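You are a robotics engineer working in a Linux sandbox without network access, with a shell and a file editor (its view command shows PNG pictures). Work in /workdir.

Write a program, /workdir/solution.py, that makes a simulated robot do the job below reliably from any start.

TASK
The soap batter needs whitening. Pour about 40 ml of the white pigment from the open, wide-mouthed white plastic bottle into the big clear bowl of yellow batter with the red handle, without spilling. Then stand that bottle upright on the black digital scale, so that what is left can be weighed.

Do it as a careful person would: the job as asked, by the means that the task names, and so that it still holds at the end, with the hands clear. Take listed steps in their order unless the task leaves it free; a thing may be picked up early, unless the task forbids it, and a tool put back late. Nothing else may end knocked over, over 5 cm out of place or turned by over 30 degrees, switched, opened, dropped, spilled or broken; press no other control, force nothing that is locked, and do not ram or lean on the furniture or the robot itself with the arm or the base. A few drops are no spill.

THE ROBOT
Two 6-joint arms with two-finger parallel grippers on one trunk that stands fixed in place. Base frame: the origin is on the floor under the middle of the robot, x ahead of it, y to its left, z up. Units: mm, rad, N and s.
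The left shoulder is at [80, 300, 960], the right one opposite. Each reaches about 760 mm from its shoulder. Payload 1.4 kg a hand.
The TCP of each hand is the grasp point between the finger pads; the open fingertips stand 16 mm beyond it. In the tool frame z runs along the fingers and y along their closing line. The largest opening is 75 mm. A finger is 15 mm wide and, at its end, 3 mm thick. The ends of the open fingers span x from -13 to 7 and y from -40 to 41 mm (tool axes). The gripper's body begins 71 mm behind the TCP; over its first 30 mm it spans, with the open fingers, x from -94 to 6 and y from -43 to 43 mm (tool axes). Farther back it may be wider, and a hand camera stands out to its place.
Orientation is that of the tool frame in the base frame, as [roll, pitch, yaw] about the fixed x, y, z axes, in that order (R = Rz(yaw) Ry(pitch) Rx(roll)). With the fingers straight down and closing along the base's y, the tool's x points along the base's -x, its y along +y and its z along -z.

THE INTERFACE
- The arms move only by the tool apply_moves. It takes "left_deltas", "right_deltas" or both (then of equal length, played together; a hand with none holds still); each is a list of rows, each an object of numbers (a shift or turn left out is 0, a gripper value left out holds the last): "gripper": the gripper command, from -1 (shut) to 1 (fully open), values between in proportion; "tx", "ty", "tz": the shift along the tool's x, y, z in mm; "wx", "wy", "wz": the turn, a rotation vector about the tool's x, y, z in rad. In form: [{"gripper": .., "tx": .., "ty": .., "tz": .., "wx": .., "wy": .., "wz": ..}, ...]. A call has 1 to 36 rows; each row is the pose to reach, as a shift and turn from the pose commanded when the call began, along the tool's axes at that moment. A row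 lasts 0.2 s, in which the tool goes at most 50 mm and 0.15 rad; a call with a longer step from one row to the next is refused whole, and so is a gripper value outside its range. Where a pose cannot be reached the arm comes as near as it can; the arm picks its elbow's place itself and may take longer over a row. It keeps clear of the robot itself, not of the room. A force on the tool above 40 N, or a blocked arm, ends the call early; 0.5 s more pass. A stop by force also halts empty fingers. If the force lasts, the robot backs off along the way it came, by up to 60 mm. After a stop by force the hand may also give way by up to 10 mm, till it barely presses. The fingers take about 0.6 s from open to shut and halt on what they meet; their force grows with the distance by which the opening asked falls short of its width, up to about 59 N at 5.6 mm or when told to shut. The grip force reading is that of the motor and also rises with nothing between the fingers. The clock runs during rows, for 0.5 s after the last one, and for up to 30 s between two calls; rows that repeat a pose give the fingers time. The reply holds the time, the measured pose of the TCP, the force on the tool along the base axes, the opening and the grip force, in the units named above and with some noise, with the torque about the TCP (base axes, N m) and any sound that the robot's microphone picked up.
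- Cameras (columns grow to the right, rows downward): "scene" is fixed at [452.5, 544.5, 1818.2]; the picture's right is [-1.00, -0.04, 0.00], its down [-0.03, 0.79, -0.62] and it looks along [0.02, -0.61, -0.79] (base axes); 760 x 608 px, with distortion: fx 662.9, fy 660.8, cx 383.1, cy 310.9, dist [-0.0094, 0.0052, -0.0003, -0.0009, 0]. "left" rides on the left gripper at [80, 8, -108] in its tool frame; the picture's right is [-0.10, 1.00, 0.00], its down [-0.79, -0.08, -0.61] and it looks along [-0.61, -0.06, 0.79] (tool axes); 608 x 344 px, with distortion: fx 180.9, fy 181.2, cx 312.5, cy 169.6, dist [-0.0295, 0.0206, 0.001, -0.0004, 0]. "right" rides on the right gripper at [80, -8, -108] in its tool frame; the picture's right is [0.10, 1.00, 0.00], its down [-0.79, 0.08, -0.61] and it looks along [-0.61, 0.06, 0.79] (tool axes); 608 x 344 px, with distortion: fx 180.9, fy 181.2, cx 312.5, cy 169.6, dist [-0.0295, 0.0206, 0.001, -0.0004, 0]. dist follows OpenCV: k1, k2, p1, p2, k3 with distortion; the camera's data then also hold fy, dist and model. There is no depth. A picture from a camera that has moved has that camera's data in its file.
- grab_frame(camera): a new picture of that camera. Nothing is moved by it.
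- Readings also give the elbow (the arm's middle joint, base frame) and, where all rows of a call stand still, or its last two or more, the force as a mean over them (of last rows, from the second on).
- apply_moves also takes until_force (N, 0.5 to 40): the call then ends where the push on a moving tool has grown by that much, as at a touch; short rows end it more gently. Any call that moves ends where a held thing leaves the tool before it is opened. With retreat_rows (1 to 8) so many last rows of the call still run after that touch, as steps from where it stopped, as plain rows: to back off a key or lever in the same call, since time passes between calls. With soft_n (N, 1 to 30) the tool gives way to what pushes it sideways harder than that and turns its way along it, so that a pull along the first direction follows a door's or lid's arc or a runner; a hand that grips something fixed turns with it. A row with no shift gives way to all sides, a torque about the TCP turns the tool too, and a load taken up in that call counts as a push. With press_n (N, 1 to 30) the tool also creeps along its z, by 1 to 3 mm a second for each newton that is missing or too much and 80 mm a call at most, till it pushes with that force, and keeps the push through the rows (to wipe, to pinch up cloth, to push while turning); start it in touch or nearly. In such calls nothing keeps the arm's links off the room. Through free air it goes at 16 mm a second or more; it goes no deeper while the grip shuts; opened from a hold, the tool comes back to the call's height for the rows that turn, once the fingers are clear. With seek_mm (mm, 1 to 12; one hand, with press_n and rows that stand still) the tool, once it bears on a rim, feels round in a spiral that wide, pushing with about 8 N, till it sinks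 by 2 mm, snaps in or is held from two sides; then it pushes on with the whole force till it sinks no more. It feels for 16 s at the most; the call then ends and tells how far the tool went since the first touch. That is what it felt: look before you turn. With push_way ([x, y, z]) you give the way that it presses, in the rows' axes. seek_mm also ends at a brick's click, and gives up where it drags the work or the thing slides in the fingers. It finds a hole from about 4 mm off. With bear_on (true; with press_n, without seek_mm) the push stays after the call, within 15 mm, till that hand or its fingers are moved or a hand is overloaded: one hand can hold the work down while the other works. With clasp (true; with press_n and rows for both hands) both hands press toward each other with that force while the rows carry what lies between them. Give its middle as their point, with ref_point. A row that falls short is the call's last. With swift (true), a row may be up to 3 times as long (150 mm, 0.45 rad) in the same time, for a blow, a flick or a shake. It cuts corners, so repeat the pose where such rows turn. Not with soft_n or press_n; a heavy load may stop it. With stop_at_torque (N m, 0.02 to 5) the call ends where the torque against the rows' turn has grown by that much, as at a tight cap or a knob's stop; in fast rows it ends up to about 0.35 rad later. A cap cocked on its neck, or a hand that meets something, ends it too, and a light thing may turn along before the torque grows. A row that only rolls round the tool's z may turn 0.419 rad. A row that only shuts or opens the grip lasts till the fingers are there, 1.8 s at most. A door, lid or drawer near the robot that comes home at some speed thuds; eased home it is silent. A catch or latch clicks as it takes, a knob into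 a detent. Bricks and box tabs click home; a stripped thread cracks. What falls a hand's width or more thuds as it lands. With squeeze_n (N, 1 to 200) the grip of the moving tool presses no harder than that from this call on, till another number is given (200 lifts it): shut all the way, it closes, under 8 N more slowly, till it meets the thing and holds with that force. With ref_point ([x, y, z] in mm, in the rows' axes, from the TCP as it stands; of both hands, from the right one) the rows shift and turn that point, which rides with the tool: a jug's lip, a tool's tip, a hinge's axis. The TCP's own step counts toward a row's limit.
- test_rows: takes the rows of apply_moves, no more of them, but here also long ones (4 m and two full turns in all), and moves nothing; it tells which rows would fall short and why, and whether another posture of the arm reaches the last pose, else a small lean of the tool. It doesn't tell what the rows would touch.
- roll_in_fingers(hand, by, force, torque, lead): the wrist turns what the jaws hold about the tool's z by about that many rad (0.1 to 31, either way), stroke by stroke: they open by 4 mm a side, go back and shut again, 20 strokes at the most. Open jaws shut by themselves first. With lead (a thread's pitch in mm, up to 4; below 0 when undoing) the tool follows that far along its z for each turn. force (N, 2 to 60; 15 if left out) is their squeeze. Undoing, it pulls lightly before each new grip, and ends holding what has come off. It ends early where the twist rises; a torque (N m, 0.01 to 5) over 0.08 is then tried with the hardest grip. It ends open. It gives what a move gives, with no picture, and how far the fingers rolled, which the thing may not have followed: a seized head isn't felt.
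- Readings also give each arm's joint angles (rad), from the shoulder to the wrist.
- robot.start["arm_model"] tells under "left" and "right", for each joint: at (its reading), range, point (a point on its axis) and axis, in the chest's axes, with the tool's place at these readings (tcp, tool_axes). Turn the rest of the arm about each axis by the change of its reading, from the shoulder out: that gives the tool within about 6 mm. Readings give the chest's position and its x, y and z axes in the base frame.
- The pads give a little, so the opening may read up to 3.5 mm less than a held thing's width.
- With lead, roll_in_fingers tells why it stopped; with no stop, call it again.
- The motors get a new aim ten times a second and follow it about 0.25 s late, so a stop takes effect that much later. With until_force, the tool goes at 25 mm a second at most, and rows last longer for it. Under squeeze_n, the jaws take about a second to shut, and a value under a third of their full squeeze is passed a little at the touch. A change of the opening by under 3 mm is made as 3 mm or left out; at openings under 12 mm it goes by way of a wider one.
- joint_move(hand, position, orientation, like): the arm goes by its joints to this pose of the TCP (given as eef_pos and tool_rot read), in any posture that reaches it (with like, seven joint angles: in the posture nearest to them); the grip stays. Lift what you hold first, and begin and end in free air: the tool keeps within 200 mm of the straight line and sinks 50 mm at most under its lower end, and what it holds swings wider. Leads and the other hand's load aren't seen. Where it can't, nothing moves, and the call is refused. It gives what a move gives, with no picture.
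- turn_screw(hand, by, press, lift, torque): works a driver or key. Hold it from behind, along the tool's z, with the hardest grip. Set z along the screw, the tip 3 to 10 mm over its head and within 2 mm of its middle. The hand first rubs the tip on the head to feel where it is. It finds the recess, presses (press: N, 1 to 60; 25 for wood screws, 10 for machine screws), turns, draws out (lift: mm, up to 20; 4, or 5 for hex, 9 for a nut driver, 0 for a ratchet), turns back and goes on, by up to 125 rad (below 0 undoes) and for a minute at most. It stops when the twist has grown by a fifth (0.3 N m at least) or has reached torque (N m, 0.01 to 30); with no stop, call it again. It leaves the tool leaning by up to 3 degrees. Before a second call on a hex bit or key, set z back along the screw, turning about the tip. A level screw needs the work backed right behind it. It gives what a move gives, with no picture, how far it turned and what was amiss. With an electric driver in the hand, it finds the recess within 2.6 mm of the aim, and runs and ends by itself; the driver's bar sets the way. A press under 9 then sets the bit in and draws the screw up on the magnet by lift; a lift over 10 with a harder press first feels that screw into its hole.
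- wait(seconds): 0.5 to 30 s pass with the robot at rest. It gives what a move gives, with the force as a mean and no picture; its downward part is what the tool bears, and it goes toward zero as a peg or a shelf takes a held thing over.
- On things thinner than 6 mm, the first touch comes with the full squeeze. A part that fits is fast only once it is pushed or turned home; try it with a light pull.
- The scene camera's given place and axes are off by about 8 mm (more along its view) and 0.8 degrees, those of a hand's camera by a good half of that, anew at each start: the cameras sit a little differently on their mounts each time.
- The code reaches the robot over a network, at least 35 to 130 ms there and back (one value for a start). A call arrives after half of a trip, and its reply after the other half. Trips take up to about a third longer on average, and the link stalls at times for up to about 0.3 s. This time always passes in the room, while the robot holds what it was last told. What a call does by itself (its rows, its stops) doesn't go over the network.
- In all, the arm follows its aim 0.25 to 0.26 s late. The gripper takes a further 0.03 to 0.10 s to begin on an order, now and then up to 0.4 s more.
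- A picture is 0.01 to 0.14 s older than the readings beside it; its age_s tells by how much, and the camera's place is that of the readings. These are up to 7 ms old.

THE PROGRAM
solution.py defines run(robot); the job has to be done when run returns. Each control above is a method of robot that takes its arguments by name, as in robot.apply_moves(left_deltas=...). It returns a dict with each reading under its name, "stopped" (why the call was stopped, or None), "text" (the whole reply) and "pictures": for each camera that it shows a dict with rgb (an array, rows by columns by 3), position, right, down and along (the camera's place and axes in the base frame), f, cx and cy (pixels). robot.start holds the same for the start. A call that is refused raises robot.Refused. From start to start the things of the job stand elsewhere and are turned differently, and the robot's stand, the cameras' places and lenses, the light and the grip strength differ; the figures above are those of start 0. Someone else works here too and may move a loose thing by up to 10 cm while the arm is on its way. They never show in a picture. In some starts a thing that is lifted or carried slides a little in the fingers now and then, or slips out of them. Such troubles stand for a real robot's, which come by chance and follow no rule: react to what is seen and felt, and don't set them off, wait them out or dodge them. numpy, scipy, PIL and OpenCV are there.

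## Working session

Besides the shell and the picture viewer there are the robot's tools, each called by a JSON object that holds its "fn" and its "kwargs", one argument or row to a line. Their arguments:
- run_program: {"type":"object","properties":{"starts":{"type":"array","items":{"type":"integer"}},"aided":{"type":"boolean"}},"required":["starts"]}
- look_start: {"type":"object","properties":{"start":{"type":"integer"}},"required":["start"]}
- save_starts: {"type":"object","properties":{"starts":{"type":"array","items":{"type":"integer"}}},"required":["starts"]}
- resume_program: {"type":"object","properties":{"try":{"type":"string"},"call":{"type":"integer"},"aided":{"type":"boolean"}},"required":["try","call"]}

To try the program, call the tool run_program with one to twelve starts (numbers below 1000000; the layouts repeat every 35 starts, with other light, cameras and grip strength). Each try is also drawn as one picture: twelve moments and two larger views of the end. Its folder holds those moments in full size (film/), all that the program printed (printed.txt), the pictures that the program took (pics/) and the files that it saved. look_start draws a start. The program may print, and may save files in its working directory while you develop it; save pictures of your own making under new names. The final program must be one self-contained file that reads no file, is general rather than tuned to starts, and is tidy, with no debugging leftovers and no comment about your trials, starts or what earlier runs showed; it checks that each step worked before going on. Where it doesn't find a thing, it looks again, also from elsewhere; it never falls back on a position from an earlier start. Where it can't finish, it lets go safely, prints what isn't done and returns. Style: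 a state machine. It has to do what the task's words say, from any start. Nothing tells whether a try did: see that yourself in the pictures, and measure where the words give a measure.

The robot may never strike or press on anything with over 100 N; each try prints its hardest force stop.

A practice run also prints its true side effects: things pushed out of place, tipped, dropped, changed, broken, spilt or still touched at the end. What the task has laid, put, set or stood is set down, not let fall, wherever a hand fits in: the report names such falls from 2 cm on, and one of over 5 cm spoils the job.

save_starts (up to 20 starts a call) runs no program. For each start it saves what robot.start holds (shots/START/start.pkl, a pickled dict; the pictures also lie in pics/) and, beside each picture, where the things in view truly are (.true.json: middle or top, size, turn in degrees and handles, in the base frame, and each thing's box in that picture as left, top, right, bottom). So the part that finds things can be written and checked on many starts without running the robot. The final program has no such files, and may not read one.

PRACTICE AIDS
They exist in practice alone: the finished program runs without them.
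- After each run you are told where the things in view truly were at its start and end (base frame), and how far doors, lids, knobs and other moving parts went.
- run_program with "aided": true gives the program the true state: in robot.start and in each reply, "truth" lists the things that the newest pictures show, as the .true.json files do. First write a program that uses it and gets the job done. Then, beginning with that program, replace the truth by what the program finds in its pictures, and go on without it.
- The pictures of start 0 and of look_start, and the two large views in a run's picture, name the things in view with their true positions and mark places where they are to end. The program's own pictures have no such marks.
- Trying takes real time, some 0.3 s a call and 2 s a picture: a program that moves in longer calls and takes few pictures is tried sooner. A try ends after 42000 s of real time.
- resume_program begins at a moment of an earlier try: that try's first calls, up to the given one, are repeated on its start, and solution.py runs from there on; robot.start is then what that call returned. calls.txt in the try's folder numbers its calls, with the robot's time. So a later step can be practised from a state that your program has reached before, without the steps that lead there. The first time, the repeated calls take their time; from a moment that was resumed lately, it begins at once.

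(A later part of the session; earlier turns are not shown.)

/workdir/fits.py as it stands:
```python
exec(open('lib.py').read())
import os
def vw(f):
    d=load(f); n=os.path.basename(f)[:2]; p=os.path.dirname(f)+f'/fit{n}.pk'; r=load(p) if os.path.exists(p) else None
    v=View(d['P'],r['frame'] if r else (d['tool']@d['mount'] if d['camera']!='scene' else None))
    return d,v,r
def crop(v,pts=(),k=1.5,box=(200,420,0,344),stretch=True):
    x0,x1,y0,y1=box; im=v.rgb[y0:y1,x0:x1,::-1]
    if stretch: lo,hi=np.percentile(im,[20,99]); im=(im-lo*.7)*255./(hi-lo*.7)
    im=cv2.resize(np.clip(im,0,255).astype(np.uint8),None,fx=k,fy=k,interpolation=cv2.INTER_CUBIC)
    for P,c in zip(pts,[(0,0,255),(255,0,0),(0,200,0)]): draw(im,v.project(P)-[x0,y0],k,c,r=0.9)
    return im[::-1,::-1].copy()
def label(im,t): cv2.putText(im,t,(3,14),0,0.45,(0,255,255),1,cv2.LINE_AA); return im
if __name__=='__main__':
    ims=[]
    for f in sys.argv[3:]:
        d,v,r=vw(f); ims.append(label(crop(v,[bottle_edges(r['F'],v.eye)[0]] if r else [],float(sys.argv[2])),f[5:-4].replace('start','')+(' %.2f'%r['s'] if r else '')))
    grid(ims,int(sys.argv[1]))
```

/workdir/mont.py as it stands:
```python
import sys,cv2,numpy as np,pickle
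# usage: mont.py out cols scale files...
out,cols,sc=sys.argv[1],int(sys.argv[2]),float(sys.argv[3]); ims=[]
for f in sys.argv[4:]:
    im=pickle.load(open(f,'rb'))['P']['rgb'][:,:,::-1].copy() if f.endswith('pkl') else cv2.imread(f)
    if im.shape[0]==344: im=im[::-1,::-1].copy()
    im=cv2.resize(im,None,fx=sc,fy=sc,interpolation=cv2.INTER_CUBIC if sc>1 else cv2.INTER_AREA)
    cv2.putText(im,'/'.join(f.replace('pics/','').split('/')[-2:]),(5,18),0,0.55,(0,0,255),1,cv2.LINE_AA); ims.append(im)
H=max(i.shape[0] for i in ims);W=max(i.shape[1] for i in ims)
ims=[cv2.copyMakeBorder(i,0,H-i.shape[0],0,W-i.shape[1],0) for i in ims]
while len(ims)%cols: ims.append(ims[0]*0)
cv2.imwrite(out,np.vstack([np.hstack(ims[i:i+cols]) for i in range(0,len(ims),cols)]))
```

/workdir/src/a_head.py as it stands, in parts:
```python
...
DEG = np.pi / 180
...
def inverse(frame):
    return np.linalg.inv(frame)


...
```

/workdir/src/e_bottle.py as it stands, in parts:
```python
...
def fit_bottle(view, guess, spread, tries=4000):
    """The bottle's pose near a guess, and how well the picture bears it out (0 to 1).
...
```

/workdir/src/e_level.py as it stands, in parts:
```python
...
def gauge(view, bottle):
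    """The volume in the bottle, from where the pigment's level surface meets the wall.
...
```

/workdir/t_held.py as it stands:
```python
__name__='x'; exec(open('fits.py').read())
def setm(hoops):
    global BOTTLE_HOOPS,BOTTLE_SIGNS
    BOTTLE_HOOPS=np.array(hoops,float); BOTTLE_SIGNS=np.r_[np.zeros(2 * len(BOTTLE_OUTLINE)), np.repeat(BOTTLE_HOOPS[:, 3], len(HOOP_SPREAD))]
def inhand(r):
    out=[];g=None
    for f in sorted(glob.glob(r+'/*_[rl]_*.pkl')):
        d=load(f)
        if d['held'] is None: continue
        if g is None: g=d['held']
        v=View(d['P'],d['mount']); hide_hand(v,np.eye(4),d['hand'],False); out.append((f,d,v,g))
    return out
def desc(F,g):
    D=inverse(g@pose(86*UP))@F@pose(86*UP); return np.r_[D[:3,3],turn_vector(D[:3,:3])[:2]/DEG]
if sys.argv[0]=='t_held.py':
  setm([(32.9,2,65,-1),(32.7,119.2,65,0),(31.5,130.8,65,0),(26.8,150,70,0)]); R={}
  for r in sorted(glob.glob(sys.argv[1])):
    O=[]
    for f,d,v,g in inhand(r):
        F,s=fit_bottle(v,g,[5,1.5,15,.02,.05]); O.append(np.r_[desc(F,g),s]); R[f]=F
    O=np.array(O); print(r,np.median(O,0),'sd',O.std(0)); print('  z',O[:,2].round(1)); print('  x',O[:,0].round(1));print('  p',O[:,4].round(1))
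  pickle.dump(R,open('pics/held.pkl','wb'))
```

```bash
cd /workdir; python3 mont.py pics/d.png 6 1.0 runs/016_*/display.png
cat > t_gauge.py <<'E'
exec(open('t_held.py').read())
UNS=np.diag([1,1/0.955,1,1])
def series(r):
    A=inhand(r); H=A[0][3]; out=[]
    for f,d,v,g in A:
        v.frame=d['tool']@UNS@d['mount']; F,s=fit_bottle(v,d['tool']@H,[4,1,12,.01,.04]); H=inverse(d['tool'])@F
        out.append((f,d,v,H,s,g))
    return out
if sys.argv[0]=='t_gauge.py':
  for r in sorted(glob.glob(sys.argv[1])):
    S=series(r); O=[]
    for f,d,v,H,s,g in S:
        V,t,q=gauge(v,d['tool']@H); O.append((V,t/DEG,d['truth']['titanium dioxide bottle']['tilt'],np.arccos((d['tool']@H)[2,2])/DEG,q*100,s*100,d['last']['time_s'],*desc(H,g)[[0,2,4]]))
    O=np.array(O); print(r,' '.join(os.path.basename(x[0])[5:-4][:5] for x in S))
    for n,row,p in zip(('V','tilt','true','read','q','s','t','x','z','pitch'),O.T,(0,1,0,1,0,0,1,1,1,1)):
        if n in sys.argv[2].split(','): print('  %5s'%n,' '.join('%.*f'%(p,x) for x in row))
E
python3 t_gauge.py 'runs/016_*' V,tilt,true,q,x,z,pitch
```

```text
runs/016_start10 grasp lift. a35 a45 a55 a60 p67_0 p70_0 p70_1 p70_2 p70_3 p73_0 p73_1 p73_2 p73_3 p76_0 p76_1 p76_2 p76_3 b60 b55 b45 b35 x_pou place
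      V 258 258 256 256 248 255 257 254 256 256 253 259 257 252 248 240 222 211 210 208 216 216 218 236 221
   tilt 2.0 2.5 34.7 42.2 51.3 57.9 63.3 68.5 66.8 67.1 67.6 70.3 71.0 70.2 70.3 73.9 74.7 74.2 73.7 59.9 55.0 43.9 33.1 3.5 5.3
   true 0 1 36 43 53 58 65 68 68 68 68 71 71 71 71 74 74 74 74 59 55 44 34 2 3
      q 67 70 102 86 51 53 37 37 39 36 41 39 45 41 42 37 36 34 37 52 66 75 92 83 59
      x -1.7 -0.9 -2.2 -2.5 -2.4 -2.6 -2.5 -2.4 -2.4 -2.5 -2.4 -2.6 -2.0 -2.1 -2.4 -2.4 -2.3 -1.9 -1.8 -0.9 -2.0 -2.5 -2.5 -2.4 -0.4
      z -1.3 -0.8 -2.2 -2.6 -2.4 -2.6 -2.5 -2.4 -2.4 -2.4 -2.4 -3.6 -3.5 -3.6 -2.5 -2.5 -2.4 -2.1 -2.0 -1.1 -2.0 -2.6 -2.7 -4.3 -1.1
  pitch -0.1 -1.4 0.5 1.5 1.4 1.4 1.9 1.9 1.9 1.7 1.8 1.5 0.2 0.3 2.0 1.8 1.2 0.2 0.5 -1.1 -0.1 1.3 1.5 0.4 1.1
runs/016_start5 grasp lift. a35 a45 a55 a60 p67_0 p70_0 p70_1 p70_2 p70_3 p73_0 p73_1 p73_2 p73_3 p76_0 p76_1 p76_2 p76_3 b60 b55 b45 b35 x_pou place
      V 257 258 251 250 252 246 255 254 262 253 253 246 245 246 245 235 231 218 214 233 219 154 139 346 339
   tilt 1.6 2.5 32.1 42.2 53.1 58.0 64.3 68.3 67.9 67.7 67.6 69.6 69.0 69.0 68.8 72.2 72.2 72.6 73.1 62.9 58.7 46.8 33.4 3.7 5.6
   true 0 1 33 42 53 58 65 68 68 68 68 71 71 71 71 74 74 74 74 60 54 45 35 3 7
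      q 50 68 91 82 66 69 48 52 46 46 45 55 55 56 53 53 45 50 47 29 31 23 20 43 21
      x 0.4 0.3 1.1 1.0 -0.0 0.9 -0.4 -0.6 -0.5 -0.7 -0.7 0.8 1.3 3.0 4.2 2.4 4.4 4.4 2.6 3.1 2.6 0.8 0.6 2.2 1.3
      z 0.2 -0.1 0.9 0.7 -0.1 0.5 -0.3 -0.6 -0.5 -0.6 -0.6 0.7 1.1 2.2 3.0 1.8 3.3 3.3 1.7 2.0 1.6 0.5 0.5 1.1 -2.9
  pitch -0.5 -0.7 -2.0 -1.4 -1.3 -0.6 -1.1 -1.5 -1.4 -1.3 -1.3 -2.8 -3.6 -3.3 -3.0 -4.3 -3.0 -2.7 -1.8 -1.7 -1.6 -2.6 -2.2 0.1 -0.8
runs/016_start6 grasp lift. a35 a45 a55 a60 p67_0 p70_0 p70_1 p70_2 p70_3 p73_0 p73_1 p73_2 p73_3 p76_0 p76_1 p76_2 p76_3 b60 b55 b45 b35 x_pou place
      V 270 264 259 254 259 255 261 253 254 250 252 233 234 218 217 210 192 189 189 192 190 192 196 198 202
   tilt 1.7 1.2 35.7 45.7 56.0 61.0 66.9 70.2 70.3 70.0 69.9 73.0 73.3 72.9 73.2 76.3 76.3 76.3 76.6 62.8 57.5 47.6 37.0 3.4 3.7
   true 0 2 36 46 56 61 68 70 70 70 70 74 74 74 74 76 76 76 76 62 57 47 37 2 1
      q 67 66 94 103 90 77 75 71 70 72 77 67 55 58 59 49 44 49 44 85 85 92 96 35 102
      x 0.8 2.9 1.0 0.3 -0.4 -0.3 -0.4 0.2 0.8 0.3 0.9 1.6 0.6 1.4 1.4 0.7 1.4 1.3 1.0 1.0 0.3 -0.2 0.5 -0.4 -0.3
      z -3.1 -0.3 -1.1 0.1 -0.2 -0.0 -2.1 0.1 -1.2 0.2 -1.1 1.5 -1.4 1.3 1.4 -1.6 1.1 0.8 -1.2 -1.1 0.2 -0.2 -1.6 -0.8 -1.0
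  pitch -0.8 -0.2 -1.1 -1.5 -0.1 0.2 -0.1 -1.7 -1.6 -1.9 -1.1 -0.5 -1.9 -0.5 -0.4 -1.7 -0.9 -0.9 -1.7 -1.5 -1.5 -1.0 -1.1 0.2 0.1
runs/016_start7 grasp lift. a35 a45 a55 a60 p67_0 p70_0 p70_1 p70_2 p70_3 p73_0 p73_1 p73_2 p73_3 p76_0 p76_1 p76_2 p76_3 b60 b55 b45 b35 x_pou place
      V 260 259 259 254 258 260 260 256 262 262 259 248 243 239 234 219 206 211 213 198 197 197 197 193 187
   tilt 2.0 1.1 32.1 43.2 54.7 58.2 65.9 69.1 68.4 67.6 68.7 72.0 72.1 71.8 72.6 74.8 73.9 75.7 76.4 62.2 54.2 46.6 35.8 1.0 0.6
   true 0 1 33 44 54 60 67 70 70 70 70 73 73 73 73 76 76 76 76 62 54 46 36 3 2
      q 60 51 89 70 74 56 45 41 42 50 46 37 43 41 40 28 37 33 31 41 65 65 67 93 96
      x -1.6 -3.3 -7.7 -7.0 -7.3 -8.3 -8.5 -8.4 -8.4 -8.2 -8.3 -8.3 -8.3 -8.2 -8.2 -8.2 -8.1 -8.3 -8.2 -8.1 -9.8 -9.7 -9.8 -8.8 -9.4
      z -0.3 1.0 -2.3 -1.4 -1.5 -2.9 -3.1 -3.3 -3.5 -3.2 -3.2 -3.0 -3.1 -2.9 -3.0 -3.2 -3.2 -3.3 -3.4 -2.6 -3.4 -3.4 -3.4 -2.3 -2.2
  pitch -2.4 -4.5 -6.4 -8.0 -7.4 -5.0 -4.8 -4.8 -4.8 -4.6 -4.7 -5.7 -5.7 -5.8 -5.8 -5.5 -5.3 -5.6 -5.4 -5.2 -9.1 -8.7 -9.1 -10.7 -12.1
runs/016_start8 grasp lift. a35 a45 a55 a60 p67_0 p70_0 p70_1 p70_2 p70_3 p73_0 p73_1 p73_2 p73_3 p76_0 p76_1 p76_2 p76_3 b60 b55 b45 b35 x_pou place
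      V 384 264 263 262 261 261 258 248 247 245 243 226 211 204 202 181 194 195 186 163 165 167 163 162 159
   tilt 3.3 1.8 36.8 46.9 57.0 61.1 68.6 72.2 72.5 72.2 71.7 75.0 75.2 75.4 75.6 78.2 74.0 74.1 74.8 64.3 59.0 48.9 37.8 2.6 1.6
   true 0 1 37 47 57 62 69 72 72 72 72 76 76 76 76 79 79 79 79 64 59 49 38 3 1
      q 39 65 90 96 89 69 61 55 55 61 57 38 45 34 37 32 29 35 37 50 54 64 79 107 89
      x -3.6 -2.6 -3.6 -3.4 -3.3 -3.2 -3.0 -3.0 -3.0 -3.1 -3.1 -3.0 -3.0 -3.0 -3.0 -2.4 -2.4 -2.4 -2.4 -2.9 -3.3 -3.6 -3.6 -3.6 -2.3
      z -1.9 -2.1 -2.9 -2.7 -2.8 -2.9 -2.5 -2.8 -2.7 -2.8 -2.9 -3.2 -3.0 -3.1 -3.2 -1.9 -2.0 -1.9 -1.9 -2.8 -2.8 -2.8 -2.6 -1.9 -0.8
  pitch 0.6 -1.0 -0.3 0.1 -1.1 -1.5 -1.2 -1.8 -1.7 -1.8 -1.6 -1.9 -1.8 -1.8 -1.7 -1.0 -1.0 -0.9 -1.0 -1.8 -1.5 0.4 0.0 0.1 -0.5
runs/016_start9 grasp lift. a35 a45 a55 a60 p67_0 p70_0 p70_1 p70_2 p70_3 p73_0 p73_1 p73_2 p73_3 p76_0 p76_1 p76_2 p76_3 b60 b55 b45 b35 x_pou place
      V 382 267 263 256 253 257 255 250 254 260 254 272 236 227 223 210 198 196 192 183 185 190 188 193 196
   tilt 6.0 1.5 33.8 45.4 55.2 60.6 68.2 70.5 69.9 70.0 70.5 74.4 72.9 73.1 73.5 75.7 76.2 76.0 76.1 60.3 56.8 46.5 36.5 0.9 0.4
   true 0 0 35 46 55 61 68 71 71 71 71 74 74 74 74 76 76 76 76 61 56 46 36 2 1
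      q 8 62 91 87 85 62 60 54 60 60 63 51 54 47 56 49 44 42 44 66 69 79 70 25 54
      x 0.5 0.6 1.1 1.6 2.3 1.6 2.0 1.8 0.4 0.7 1.4 0.4 0.6 0.4 0.4 0.7 0.3 0.5 0.5 3.9 3.1 3.1 1.5 1.0 1.6
      z -1.7 -1.6 -0.7 1.1 1.6 1.2 1.3 1.5 0.7 -1.2 -1.1 0.6 -1.2 0.6 0.4 -1.1 0.5 0.3 0.7 2.4 2.2 0.7 1.5 0.8 0.4
  pitch -1.1 -1.0 -3.1 -3.2 -3.6 -3.6 -4.2 -3.9 -1.5 -1.0 -2.8 -1.4 -1.0 -1.5 -1.3 -0.7 -1.2 -1.3 -1.1 0.4 -0.6 -2.3 -2.3 -2.3 -2.7
```

View /workdir/pics/d.png

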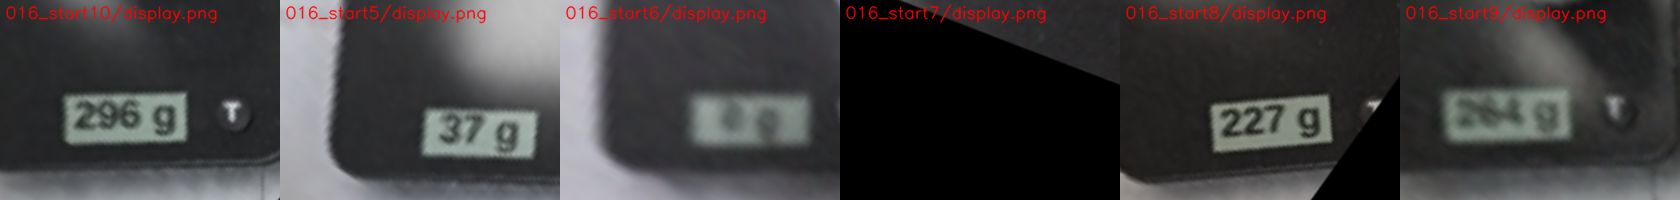

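```bash
cd /workdir && ls && wc -l src/* dev/* && cat mk.sh && cat src/a_head.py src/b_arm.py src/c_view.py
```

```text
__pycache__
calfing.py
cam.py
crops.py
dev
dump.py
dump2.py
fits.py
kin.py
lib.py
mk.sh
mont.py
pics
runs
shots
solution.py
src
start0
t1.py
t2.py
t_bot.py
t_bundle.py
t_close.py
t_findb.py
t_fing.py
t_gauge.py
t_held.py
t_held2.py
t_kin.py
t_plan.py
t_plan2.py
t_prof.py
t_reach.py
t_rect.py
t_scene.py
t_sil.py
z1.py
zoom.py
   92 src/a_head.py
   89 src/b_arm.py
  113 src/c_view.py
   71 src/d_find.py
  129 src/e_bottle.py
   67 src/e_level.py
  167 src/f_plan.py
  182 src/g_hand.py
  108 src/h_job.py
   47 src/z_dev.py
   95 dev/base.py
   17 dev/e1.py
   26 dev/e2.py
   29 dev/e3.py
   58 dev/e4.py
   22 dev/e5.py
   20 dev/e6.py
   13 dev/x1.py
    4 dev/x2.py
   27 dev/x3.py
    7 dev/x4.py
    8 dev/x4a.py
 1391 total
#!/bin/bash
# mk.sh            -> final program;  mk.sh dev/x.py -> with dev hooks
cd /workdir; if [ -z "$1" ]; then cat src/[a-y]*.py > solution.py; else cat src/[a-y]*.py src/z_dev.py "$@" > solution.py; fi; python3 -m py_compile solution.py
"""Pour about 40 ml of pigment into the batter bowl, then stand the bottle on the scale.

Lengths are in mm, angles in rad and volumes in ml. A pose is a 4 x 4 matrix.
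"""
import itertools
from dataclasses import dataclass

import cv2
import numpy as np
from scipy.ndimage import map_coordinates
from scipy.optimize import brentq, least_squares
from scipy.spatial.transform import Rotation

DOSE = 40.0
HANDS = ("right", "left")
UP = np.array([0.0, 0.0, 1.0])
DEG = np.pi / 180

TABLE = 900.0
SCALE_TOP = TABLE + 18
SCALE_HALF = np.array([110.0, 85.0])
PAN_AHEAD = 18.0
BOWL_TOP = TABLE + 130
BOWL_RADIUS = 118.0
BATTER_TOP = TABLE + 78
BATTER_RADIUS = 106.0
BOTTLE_HEIGHT = 150.0
BODY_RADIUS = 34.4
NECK_RADIUS = 26.8


class Trouble(Exception):
    """A step did not work out; the text says why."""


# --------------------------------------------------------------------------- geometry

def unit(v):
    return v / np.maximum(np.linalg.norm(v, axis=-1, keepdims=True), 1e-9)


def wrap(angle):
    return (angle + np.pi) % (2 * np.pi) - np.pi


def ramp(values, low, high):
    return np.clip((values - low) / (high - low), 0, 1)


def heading(angle):
    return np.stack([np.cos(angle), np.sin(angle), np.zeros_like(angle)], -1)


def bearing(v):
    return np.arctan2(v[..., 1], v[..., 0])


def turn(vector):
    vector = np.asarray(vector, float)
    return Rotation.from_rotvec(vector.reshape(-1, 3)).as_matrix().reshape(vector.shape + (3,))


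def turn_vector(matrix):
    return Rotation.from_matrix(matrix).as_rotvec()


def turn_onto(a, b):
    """The smallest turn that takes direction a to direction b."""
    axis = np.cross(a, b)
    return turn(unit(axis) * np.arctan2(np.linalg.norm(axis), a @ b))


def pose(place=(0, 0, 0), axes=np.eye(3)):
    place, axes = np.asarray(place, float), np.asarray(axes, float)
    result = np.zeros(np.broadcast_shapes(place.shape[:-1], axes.shape[:-2]) + (4, 4))
    result[..., :3, :3], result[..., :3, 3], result[..., 3, 3] = axes, place, 1
    return result


def inverse(frame):
    return np.linalg.inv(frame)


def carry(frame, points):
    """Points given in a frame (or in each of a stack of frames), in the outer coordinates."""
    return points @ np.swapaxes(frame[..., :3, :3], -1, -2) + frame[..., None, :3, 3]


def ring(radius, height, count):
    return radius * heading(np.arange(count) * 2 * np.pi / count) + height * UP


# --------------------------------------------------------------------------- arm geometry

class Kinematics:
    """A yaw joint, three parallel pitch joints and a wrist whose last two axes meet."""

    def __init__(self, model, chest):
        moving = [i for i, (low, high) in enumerate(model["range"]) if high > low]
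        at, points, axes, self.limits = (
            np.array(model[key], float)[moving] for key in ("at", "point", "axis", "range"))
        self.limits[[0, 4, 5]] -= self.limits[[0, 4, 5]].mean(1, keepdims=True)
        points += chest
        self.base = np.r_[points[0, :2], points[1, 2]]
        self.shoulder = np.linalg.norm(points[1] - self.base)
        wrist = points[5] + axes[5] * ((points[4] - points[5]) @ axes[5])
        links = np.diff([*points[1:4], wrist], axis=0)
        self.lengths = np.linalg.norm(links, axis=1)
        self.bends = wrap(np.arctan2(links @ np.cross(axes[1], UP), links[:, 2]) - np.cumsum(at[1:4]))
        self.tool = np.array(model["tool_axes"]) @ (np.array(model["tcp"]) + chest - wrist)

    def joints(self, q):
        """The places of the shoulder, the elbow, the forearm's end and the wrist."""
        angles = np.cumsum(q[..., 1:4], -1) + self.bends
        out = heading(q[..., :1])
        links = self.lengths[:, None] * (np.sin(angles)[..., None] * out + np.cos(angles)[..., None] * UP)
        return self.base + np.cumsum(np.concatenate([self.shoulder * out, links], -2), -2)

    def forward(self, q):
        x, y, z = np.eye(3)
        axes = (turn(q[..., :1] * z) @ turn(q[..., 1:4].sum(-1, keepdims=True) * y)
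                @ turn(q[..., 4:5] * x) @ turn(q[..., 5:] * z))
        return pose(self.joints(q)[..., 3, :] + axes @ self.tool, axes)

    def solve(self, target, margin=0.12):
        """The joint angles that come nearest to a pose, and by about how much (mm) they miss it."""
        axes = target[..., :3, :3]
        wrist = target[..., :3, 3] - axes @ self.tool - self.base
        yaw = bearing(wrist)
        m = turn(-yaw[..., None] * UP) @ axes
        slope = wrap(np.arctan2(m[..., 0, 2], m[..., 2, 2]) - 2) + 2
        upper, lower, last = self.lengths
        out = np.hypot(wrist[..., 0], wrist[..., 1]) - self.shoulder - last * np.sin(slope + self.bends[2])
        rise = wrist[..., 2] - last * np.cos(slope + self.bends[2])
        stretched = upper ** 2 + lower ** 2 + 2 * upper * lower * np.cos(2 * margin)
        short = np.maximum(out - np.sqrt(np.maximum(stretched - rise ** 2, 0)), 0)
        out = out - short
        elbow = np.arccos(np.clip((out ** 2 + rise ** 2 - upper ** 2 - lower ** 2) / (2 * upper * lower), -1, 1))
        first = np.arctan2(out, rise) - np.arctan2(lower * np.sin(elbow), upper + lower * np.cos(elbow))
        q2, q23 = first - self.bends[0], first + elbow - self.bends[1]
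        q = np.stack([yaw, q2, q23 - q2, slope - q23, -np.arcsin(np.clip(m[..., 1, 2], -1, 1)),
                      np.arctan2(m[..., 1, 0], m[..., 1, 1])], -1)
        allowed = np.clip(q, self.limits[:, 0] + margin, self.limits[:, 1] - margin)
        return allowed, short + 200 * np.abs(q - allowed).sum(-1)

    def strain(self, q):
        """A cost that grows toward full stretch and toward the joints' limits."""
        room = np.minimum(q - self.limits[:, 0], self.limits[:, 1] - q).min(-1)
        return ramp(-q[..., 2], -1.1, -0.5) ** 2 + ramp(-room, -0.45, -0.1) ** 2


def level_hand(yaw, pitch):
    """The tool's axes with the fingers pointing this way and dipped by pitch, camera below."""
    return turn(np.asarray(yaw)[..., None] * UP) @ turn([0, np.pi / 2 + pitch, 0])


def mirrored(rows):
    rows = np.array(rows, float)
    return np.vstack([rows, rows * ([1, -1, 1, 1][:rows.shape[1]])])


# Balls (x, y, z, radius) that cover the hand in the tool frame, and the bottle in its own.
FINGER_BALLS = mirrored([[0, 39, 12, 5], [-1, 41, -10, 7], [-20, 41, -10, 6], [-2, 52, -45, 11], [-42, 45, -30, 9],
                         [-35, 52, -47, 11], [-60, 50, -44, 11], [-86, 52, -50, 11]])
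BODY_BALLS = mirrored([[-4, 34, -70, 12], [-84, 34, -70, 12], [-44, 30, -75, 15], [-44, 0, -105, 34],
                       [-44, 0, -150, 36]])
CAMERA_BALLS = mirrored([[15, 8, -108, 7], [45, 8, -108, 7], [84, 8, -112, 15]])
HAND_BALLS = np.vstack([FINGER_BALLS, BODY_BALLS, CAMERA_BALLS])
BOTTLE_BALLS = np.vstack([np.c_[ring(radius - 5, height, 8), np.full(8, 5.0)]
                          for radius, height in ((33, 5), (34, 45), (34, 85), (35, 123), (26, 146))])


def hand_balls(arm, q, held=None):
    """The middles and radii of balls that cover the forearm, the hand and the bottle in it."""
    balls = HAND_BALLS if held is None else np.vstack(
        [HAND_BALLS, np.c_[carry(held, BOTTLE_BALLS[:, :3]), BOTTLE_BALLS[:, 3]]])
    joints = arm.joints(q)
    forearm = np.stack([(joints[..., 1, :] + joints[..., 2, :]) / 2, joints[..., 2, :], joints[..., 3, :]], -2)
    return np.concatenate([carry(arm.forward(q), balls[:, :3]), forearm], -2), np.r_[balls[:, 3], 35, 42, 38]


# --------------------------------------------------------------------------- pictures

class View:
    """A picture with its camera's pose, and a mask of what the robot itself hides."""

    def __init__(self, picture, frame=None):
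        self.rgb = picture["rgb"].astype(np.float32)
        self.focal = np.array([picture["f"], picture.get("fy", picture["f"])])
        self.middle = np.array([picture["cx"], picture["cy"]])
        self.distortion = picture.get("dist", [0] * 5)
        self.frame = camera_pose(picture) if frame is None else frame
        self.clear = np.ones(self.rgb.shape[:2], np.float32)
        self.smooth = cv2.GaussianBlur(self.rgb.mean(2), (0, 0), 0.5)

    @property
    def eye(self):
        return self.frame[:3, 3]

    def project(self, points):
        local = (points - self.eye) @ inverse(self.frame[:3, :3]).T
        depth = np.maximum(local[..., 2], 1.0)
        x, y = np.clip(local[..., 0] / depth, -4, 4), np.clip(local[..., 1] / depth, -4, 4)
        k1, k2, p1, p2, _ = self.distortion
        r2 = x * x + y * y
        gain = 1 + k1 * r2 + k2 * r2 * r2
        bent = [x * gain + 2 * p1 * x * y + p2 * (r2 + 2 * x * x),
                y * gain + 2 * p2 * x * y + p1 * (r2 + 2 * y * y)]
        return np.stack(bent, -1) * self.focal + self.middle

    def hide(self, points, margin=3):
        """Mask out the convex hull of these points."""
        points = points[(points - self.eye) @ self.frame[:3, 2] > 5]
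        if len(points) > 2:
            hull = cv2.convexHull(np.round(self.project(points)).astype(np.int32))
            cv2.fillConvexPoly(self.clear, hull, 0)
            cv2.polylines(self.clear, [hull], True, 0, 2 * margin + 1)

    def colours(self):
        """The picture scaled so that the table and the walls are a neutral 1."""
        smooth = cv2.GaussianBlur(self.rgb, (0, 0), 1.0)
        pixels = smooth[self.clear > 0][::7]
        light = pixels.mean(1)
        return smooth / np.median(pixels[light >= np.median(light)], axis=0)

    def orientation(self, blur):
        """The way in which the picture brightens, plain and as a doubled angle, at lengths up to 1."""
        gy, gx = np.gradient(cv2.GaussianBlur(np.log(self.smooth + 10), (0, 0), 0.75))
        energy = gx * gx + gy * gy
        length = np.sqrt(energy + 4 * np.median(energy[self.clear > 0]) + 1e-6)
        x, y = gx / length * self.clear, gy / length * self.clear
        return cv2.GaussianBlur(np.stack([x, y, x * x - y * y, 2 * x * y], -1), (0, 0), blur)


def camera_pose(picture):
    axes = np.array([picture[key] for key in ("right", "down", "along")], float).T
    return pose(picture["position"], Rotation.from_matrix(axes).as_matrix())


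def sample(image, pixels):
    """The image's values at these pixels; zero outside of it."""
    flat = pixels.reshape(-1, 2).astype(np.float32)
    grid = np.resize(flat, (-(-len(flat) // 1024), 1024, 2))
    values = cv2.remap(image.astype(np.float32, copy=False), grid, None, cv2.INTER_LINEAR)
    return values.reshape(-1, *image.shape[2:])[:len(flat)].reshape(pixels.shape[:-1] + image.shape[2:])


def edge_agreement(view, field, points, tangents, sign=0):
    """For each model point, how well an edge in the picture runs along its tangent.

    With a sign, the edge should also brighten (+1) or darken (-1) to the tangent's right.
    """
    pixels = view.project(points)
    y, x = np.moveaxis(unit(view.project(points + tangents) - pixels) * [1, -1], -1, 0)
    values, share = sample(field, pixels), np.abs(sign) / 2
    return (share * sign * (values[..., 0] * x + values[..., 1] * y)
            + (1 - share) * (values[..., 2] * (x * x - y * y) + values[..., 3] * 2 * x * y))


def edge_targets(view, points, tangents, reach, sign=0):
    """The strongest edge within reach pixels across each model point: its place, normal and weight.

    The sign is that of edge_agreement.
    """
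    pixels = view.project(points)
    along = unit(view.project(points + tangents) - pixels)
    normal = np.c_[-along[:, 1], along[:, 0]]
    shifts = np.arange(-reach - 0.6, reach + 0.61, 0.1)
    spots = pixels + shifts[:, None, None] * normal + np.arange(-2, 3)[:, None, None, None] * along
    profile = map_coordinates(view.smooth, [spots[..., 1], spots[..., 0]], order=3, mode="nearest",
                              prefilter=False).mean(0)
    slope, shifts = profile[12:] - profile[:-12], shifts[6:-6]
    slope = np.where(sign == 0, np.abs(slope), slope * sign)
    crest = (slope > np.roll(slope, 1, 0)) & (slope >= np.roll(slope, -1, 0))
    strength = np.log1p(np.maximum(slope, 0)) * crest * (np.abs(shifts[:, None]) < reach - 0.05)
    peak = (strength * (1 - 0.6 * (shifts[:, None] / reach) ** 2)).argmax(0)
    targets = pixels + shifts[peak, None] * normal
    return targets, normal, ramp(strength[peak, np.arange(len(peak))], 0.4, 1.6) * (sample(view.clear, targets) > 0.99)


def snap_to_edges(view, model, start, spread, reaches, sign=0, prior=None):
    """The parameters with which model(parameters) = (points, tangents) lies on the picture's edges."""
    found, prior = np.array(start, float), np.zeros(len(start)) if prior is None else prior
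    for reach in reaches:
        targets, normal, weight = edge_targets(view, *model(found), reach, sign)

        def misfit(parameters):
            across = ((view.project(model(parameters)[0]) - targets) * normal).sum(1) / (0.12 * reach)
            return np.r_[weight * np.sign(across) * np.sqrt(np.log1p(across ** 2)), (parameters - prior) / spread / 2]

        found = least_squares(misfit, found, x_scale=spread, max_nfev=12).x
    return found
```

```bash
cd /workdir && cat src/d_find.py src/e_bottle.py src/e_level.py
```

```text
# --------------------------------------------------------------------------- bowl and scale

CELL = 4.0
PLAN = np.stack(np.meshgrid(np.arange(200, 1100, CELL), np.arange(-800, 750, CELL), indexing="ij"), -1)
STENCIL = np.stack(np.meshgrid(*[np.arange(-42, 43) * CELL] * 2, indexing="ij"), -1)
WORK_AREA = (PLAN[..., 0] > 340) & (PLAN[..., 0] < 900) & (np.abs(PLAN[..., 1]) < 600)


@dataclass
class Sighting:
    place: np.ndarray
    yaw: float
    score: float


def from_above(view, image, height):
    """The image laid onto the level plane at this height."""
    points = np.concatenate([PLAN, np.full(PLAN.shape[:2] + (1,), height)], -1)
    return sample(image * view.clear, view.project(points))


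def coverage(plan, shape):
    """For each place on the plan, its mean over the shape laid there."""
    return cv2.filter2D(plan, -1, shape.astype(np.float32) / shape.sum(), borderType=cv2.BORDER_CONSTANT)


def best_placement(rate, yaws, height):
    """The place and yaw where rate(x, y) of the turned stencil is highest."""
    best = Sighting(np.zeros(3), 0.0, -np.inf)
    for yaw in yaws:
        x, y = np.moveaxis(STENCIL @ turn(yaw * UP)[:2, :2], -1, 0)
        scores = np.where(WORK_AREA, rate(x, y), -np.inf)
        cell = np.unravel_index(scores.argmax(), scores.shape)
        if scores[cell] > best.score:
            best = Sighting(np.r_[PLAN[cell], height], yaw, float(scores[cell]))
    return best


def find_bowl(view):
    """The middle of the rim and the way to the spout: a yellow disc with a red band beside it."""
    r, g, b = np.moveaxis(view.colours() + 0.05, -1, 0)
    yellow = ramp((np.minimum(r, g) - b - 0.7 * np.abs(r - g)) / r, 0.03, 0.22)
    red = ramp((r - g - np.abs(g - b)) / r, 0.04, 0.2)
    batter, handle = from_above(view, yellow, BATTER_TOP), from_above(view, red, BOWL_TOP)
    radius = np.linalg.norm(STENCIL, axis=-1)
    disc = coverage(batter, radius < BATTER_RADIUS) - coverage(batter, abs(radius - BATTER_RADIUS - 14) < 12)

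    def rate(x, y):
        band = (x < 0) & (radius > BOWL_RADIUS - 2) & (radius < 153) & (abs(y) < 77)
        around = (x < 0) & (radius > BOWL_RADIUS - 2) & (radius < 167) & (abs(y) < 93) & ~band
        return (disc + coverage(handle, band) - coverage(handle, around)) / 2

    return best_placement(rate, np.arange(0, 360, 6) * DEG, BOWL_TOP)


def find_scale(view):
    """The middle of the scale and the way from its display: a dark slab with a green window."""
    r, g, b = np.moveaxis(view.colours() + 0.05, -1, 0)
    dark = from_above(view, ramp(-g, -0.65, -0.4), SCALE_TOP)
    green = from_above(view, ramp((g - np.maximum(r, b)) / g, 0.01, 0.06) * ramp(g, 0.4, 0.6), SCALE_TOP)

    def rate(x, y):
        inset = np.minimum(SCALE_HALF[0] - abs(x), SCALE_HALF[1] - abs(y))
        window = (abs(x + 86) < 12) & (abs(y) < 30)
        slab = coverage(dark, (inset > 0) & ~window) + coverage(dark, (inset > 0) & (inset < 12))
        surround = coverage(dark, (inset < -6) & (inset > -30))
        return (slab - 2 * surround + 2 * coverage(green, window)) / 4

    return best_placement(rate, np.arange(0, 360, 5) * DEG, SCALE_TOP)


# --------------------------------------------------------------------------- fingers and bottle

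def shifted(parameters):
    """A pose from a shift and a turn vector, side by side."""
    return pose(parameters[..., :3], turn(parameters[..., 3:]))


def finger_edges(name):
    """Points on the open fingers' outline in the tool frame, their tangents and the way out."""
    side = 1 if name == "left" else -1
    edges = [([6.8, side * 8, -64.4], [6.8, side * 20, -64.4], UP, 6)]
    for s in (1, -1):
        outer = [[6, s * 40.4, 13], [6, s * 44.9, -12], [6, s * 57.3, -42]]
        inner = [[-10.9, s * 37.5, 10], [-23.1, s * 37.5, -6], [-31.7, s * 37.5, -20]]
        edges += [(*outer[:2], [0, s, 0], 8), (*outer[1:], [0, s, 0], 8), (*inner[:2], [0, -s, 0], 6),
                  (*inner[1:], [0, -s, 0], 5), ([6, s * 38.3, 14.5], [6, s * 39.3, 14.5], UP, 2)]
    rows = [(np.add(a, np.subtract(b, a) * (k + 0.5) / count), unit(np.subtract(b, a)), out)
            for a, b, out, count in edges for k in range(count)]
    return np.moveaxis(np.array(rows, float), 1, 0)


def camera_mount(picture, tool, name):
    """The hand camera's true pose in the tool frame, from where its picture shows the open fingers."""
    view = View(picture, inverse(tool) @ camera_pose(picture))
    points, tangents, outward = finger_edges(name)
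    pixels = view.project(points)
    along = view.project(points + tangents) - pixels
    normal = unit(np.c_[-along[:, 1], along[:, 0]])
    sign = np.sign(((view.project(points + outward) - pixels) * normal).sum(1))
    shifts = np.array(list(itertools.product(np.arange(-15, 15.1, 1.5), repeat=3)))
    tried, grey, out = view.project(points + shifts[:, None]), np.log(view.smooth + 10), 2 * sign[:, None] * normal
    contrast = np.clip(sample(grey, tried + out) - sample(grey, tried - out), -0.6, 0.6).mean(1)
    about = pose(view.eye)

    def moved(parameters):
        return about @ shifted(parameters) @ inverse(about)

    found = snap_to_edges(view, lambda p: (carry(moved(p), points), tangents),
                          np.r_[shifts[contrast.argmax()], 0, 0, 0], np.repeat([5, 0.01], 3), (4, 3, 2), sign)
    return inverse(moved(found)) @ view.frame, contrast.max()


# The bottle's outline (radius, height, slope) and its round edges (radius, height, half arc, sign).
BOTTLE_OUTLINE = np.array([(BODY_RADIUS, height, 0) for height in np.linspace(10, 112, 16)]
                          + [(34.2, 124, 0), (33.3, 128, 0.4), (30.8, 131.5, 0.7)]
                          + [(NECK_RADIUS, height, 0) for height in (139, 143, 147)])
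BOTTLE_HOOPS = np.array([(32.9, 2.0, 65, -1), (32.7, 119.2, 65, 0), (31.5, 130.8, 65, 0),
                         (NECK_RADIUS, 150.0, 70, 0)])
HOOP_SPREAD = np.linspace(-1, 1, 12)
BOTTLE_SIGNS = np.r_[np.zeros(2 * len(BOTTLE_OUTLINE)), np.repeat(BOTTLE_HOOPS[:, 3], len(HOOP_SPREAD))]
PART_ENDS = np.cumsum([len(BOTTLE_OUTLINE), len(BOTTLE_OUTLINE), len(HOOP_SPREAD)])


def bottle_edges(frame, eye):
    """Points and tangents of the edges that a bottle in this pose (or each of these) shows."""
    eye = carry(inverse(frame), eye[None])
    radius, height, slope = np.tile(BOTTLE_OUTLINE, (2, 1)).T
    grazing = (radius - (eye[..., 2] - height) * np.tan(slope)) / np.hypot(eye[..., 0], eye[..., 1])
    out = heading(bearing(eye) + np.repeat([1, -1], len(BOTTLE_OUTLINE)) * np.arccos(np.clip(grazing, -1, 1)))
    outline = radius[:, None] * out + height[:, None] * UP
    along = unit(np.cross(out + np.tan(slope)[:, None] * UP, eye - outline))
    around = bearing(eye) + np.outer(BOTTLE_HOOPS[:, 2], HOOP_SPREAD).ravel() * DEG
    radius, height = np.repeat(BOTTLE_HOOPS[:, :2], len(HOOP_SPREAD), 0).T[..., None]
    points = np.concatenate([outline, radius * heading(around) + height * UP], -2)
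    tangents = np.concatenate([along, heading(around + np.pi / 2)], -2)
    return carry(frame, points), tangents @ frame[..., :3, :3].swapaxes(-1, -2)


def fit_bottle(view, guess, spread, tries=4000):
    """The bottle's pose near a guess, and how well the picture bears it out (0 to 1).

    The spread is how far the guess may be off: away from the camera, sideways, upward, in
    lean to the side and in lean away.
    """
    facing = bearing(carry(inverse(guess), view.eye[None]))[0]
    middle = pose(75 * UP, turn((facing + np.pi) * UP))

    def placed(p):
        return guess @ middle @ shifted(np.concatenate([p, 0 * p[..., :1]], -1)) @ inverse(middle)

    def agreement(p, blur):
        edges = bottle_edges(placed(p), view.eye)
        return edge_agreement(view, view.orientation(blur), *edges, BOTTLE_SIGNS).mean(-1)

    rng, spread = np.random.default_rng(0), np.array(spread, float)
    pixel = np.linalg.norm((guess @ middle)[:3, 3] - view.eye) / view.focal[0]
    step = np.minimum(pixel * np.array([3.5, 1, 1, 0.017, 0.035]), spread / 3)
    cloud = rng.normal(size=(tries, 5)) * spread
    for blur in (3.0, 2.2, 1.6, 1.2, 0.8, 0.5):
        best = cloud[np.argsort(0.008 * ((cloud / spread) ** 2).sum(1) - agreement(cloud, blur))[:int(60 * blur)]]
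        cloud = np.vstack([best, np.repeat(best, 8, 0) + rng.normal(size=(8 * len(best), 5)) * step * 0.7 * blur])
    found = snap_to_edges(view, lambda p: bottle_edges(placed(p), view.eye), best[0], spread, (3, 2, 2), BOTTLE_SIGNS)
    return placed(found), float(agreement(found, 0.5))


def find_bottle(view, places):
    """Which of these places holds the bottle: both its sides, foot and top, around a white lower half."""
    colours = view.colours() + 0.05
    white = ramp(-np.ptp(colours, axis=2) / colours.mean(2), -0.2, -0.08) * ramp(colours.mean(2), 0.35, 0.55)
    inside = np.vstack([ring(18, height, 5) for height in (25, 45, 65)])

    def agreement(spots, blur):
        edges = edge_agreement(view, view.orientation(blur), *bottle_edges(pose(spots), view.eye), BOTTLE_SIGNS)
        return edges * sample(white, view.project(spots[:, None] + inside)).mean(-1, keepdims=True)

    scores, candidates = agreement(places, 1.5).mean(-1), []
    around = np.array(list(itertools.product(range(-6, 7), range(-6, 7), [0])))
    for _ in range(6):
        spots = places[scores.argmax()] + around
        scores[np.linalg.norm(places - spots.mean(0), axis=1) < 40] = -1
        edges = np.vstack([agreement(spots + nearer * (view.eye - spots), 0.6) for nearer in (-0.025, 0, 0.025)])
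        best = edges.mean(-1).argmax()
        weakest = min(part.mean() for part in np.split(edges[best], PART_ENDS))
        candidates.append(Sighting(spots[best % len(spots)], 0.0, float(edges[best].mean() + weakest) / 2))
    return max(candidates, key=lambda sighting: sighting.score)


def hide_hand(view, tool, name, fingers=True):
    """Mask out a hand's body and its open fingers in its own camera's picture."""
    side = 1 if name == "left" else -1
    boxes = [((-90, 7), (-43, 43), (-100, -71)), ((-20, 7), (-2 * side, 45 * side), (-75, -63))]
    parts = [np.array(list(itertools.product(*box)), float) for box in boxes]
    for s in (1, -1) if fingers else ():
        parts.append([1, s, 1] * np.array([[6, 37.5, 16], [-7, 37.5, 16], [6, 41, 16], [6, 37.5, -56], [6, 63, -56],
                                           [-32, 37.5, -20], [-95, 37.5, -56], [6, 58, -42]]))
    for part in parts:
        view.hide(carry(tool, part), margin=2)


# --------------------------------------------------------------------------- pigment

WALL = 1.0
SLICES = np.arange(2.25, BOTTLE_HEIGHT, 0.5)
BORE = np.interp(SLICES, [0, 5, 115, 119, 124, 128, 131.5, 135],
                 [31, BODY_RADIUS, BODY_RADIUS, 32.5, 34.2, 33.3, 30.8, NECK_RADIUS]) - WALL
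SHORE = np.r_[np.linspace(-58, 58, 28), np.linspace(108, 252, 28)] * DEG


def volume_below(tilt, level):
    """What the bottle holds at this tilt, filled up to level above the middle of its foot."""
    chord = np.clip((level - np.cos(tilt) * SLICES) / (np.sin(tilt) * BORE + 1e-6), -1, 1)
    return (BORE ** 2 * (np.arccos(-chord) + chord * np.sqrt(1 - chord ** 2))).sum() * 0.5 / 1000


def capacity(tilt):
    """The most that the bottle holds at this tilt."""
    return volume_below(tilt, np.cos(tilt) * BOTTLE_HEIGHT - np.sin(tilt) * BORE[-1])


def brim_tilt(volume):
    """The tilt at which this much reaches the lip."""
    return brentq(lambda tilt: capacity(tilt) - np.clip(volume, 20, 450), 0.05, np.pi / 2 + 0.3)


def gauge(view, bottle):
    """The volume in the bottle, from where the pigment's level surface meets the wall.

    Also gives the bottle's true tilt and how well the picture bears the surface out (0 to 1).
    """
    eye = carry(inverse(bottle), view.eye[None])[0]
    out, around = heading(bearing(eye) + SHORE), heading(bearing(eye) + SHORE + np.pi / 2)
    near, bore = np.abs(SHORE) < np.pi / 2, BODY_RADIUS - WALL

    def normal(p):
        return unit(np.concatenate([p[..., 1:], np.ones_like(p[..., :1])], -1)) @ bottle[:3, :3]

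    def shore(p):
        up = normal(p)
        heights = p[..., :1] - bore * (up @ out.T) / up[..., 2:]
        tangents = around - ((up @ around.T) / up[..., 2:])[..., None] * UP
        return carry(bottle, bore * out + heights[..., None] * UP), unit(tangents) @ bottle[:3, :3].T, heights

    def seen(p):
        heights = shore(p)[2]
        from_above = ((eye - p[..., :1] * UP) * normal(p)).sum(-1, keepdims=True) > 0
        return (heights > 6) & (heights < 114) & (near | from_above)

    def agreement(p, blur):
        visible = seen(p)
        edges = edge_agreement(view, view.orientation(blur), *shore(p)[:2]) * visible
        return edges.sum(-1) / np.sqrt(np.maximum(visible.sum(-1), near.sum()) * near.sum())

    leans = np.arange(-0.1, 0.101, 0.02)
    cloud = np.array(list(itertools.product(np.arange(25, 115, 1.0), leans, leans)))
    steps = np.array(list(itertools.product((-1, 0, 1), repeat=3))) * [0.5, 0.008, 0.008]
    for blur in (1.5, 1.0, 0.6):
        best = cloud[np.argsort(6 * (cloud[:, 1:] ** 2).sum(1) - agreement(cloud, blur))[:20]]
        cloud = (best[:, None] + blur * steps).reshape(-1, 3)
    visible = seen(best[0])
    found = snap_to_edges(view, lambda p: [part[visible] for part in shore(p)[:2]], best[0],
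                          np.array([20, 0.04, 0.04]), (2, 1.5), prior=best[0] * [1, 0, 0])
    tilt = np.arccos(normal(found)[2])
    gauge.last = shore(found)[0][visible], found
    return volume_below(tilt, found[0] * np.cos(tilt)), tilt, float(agreement(found, 0.5))
```

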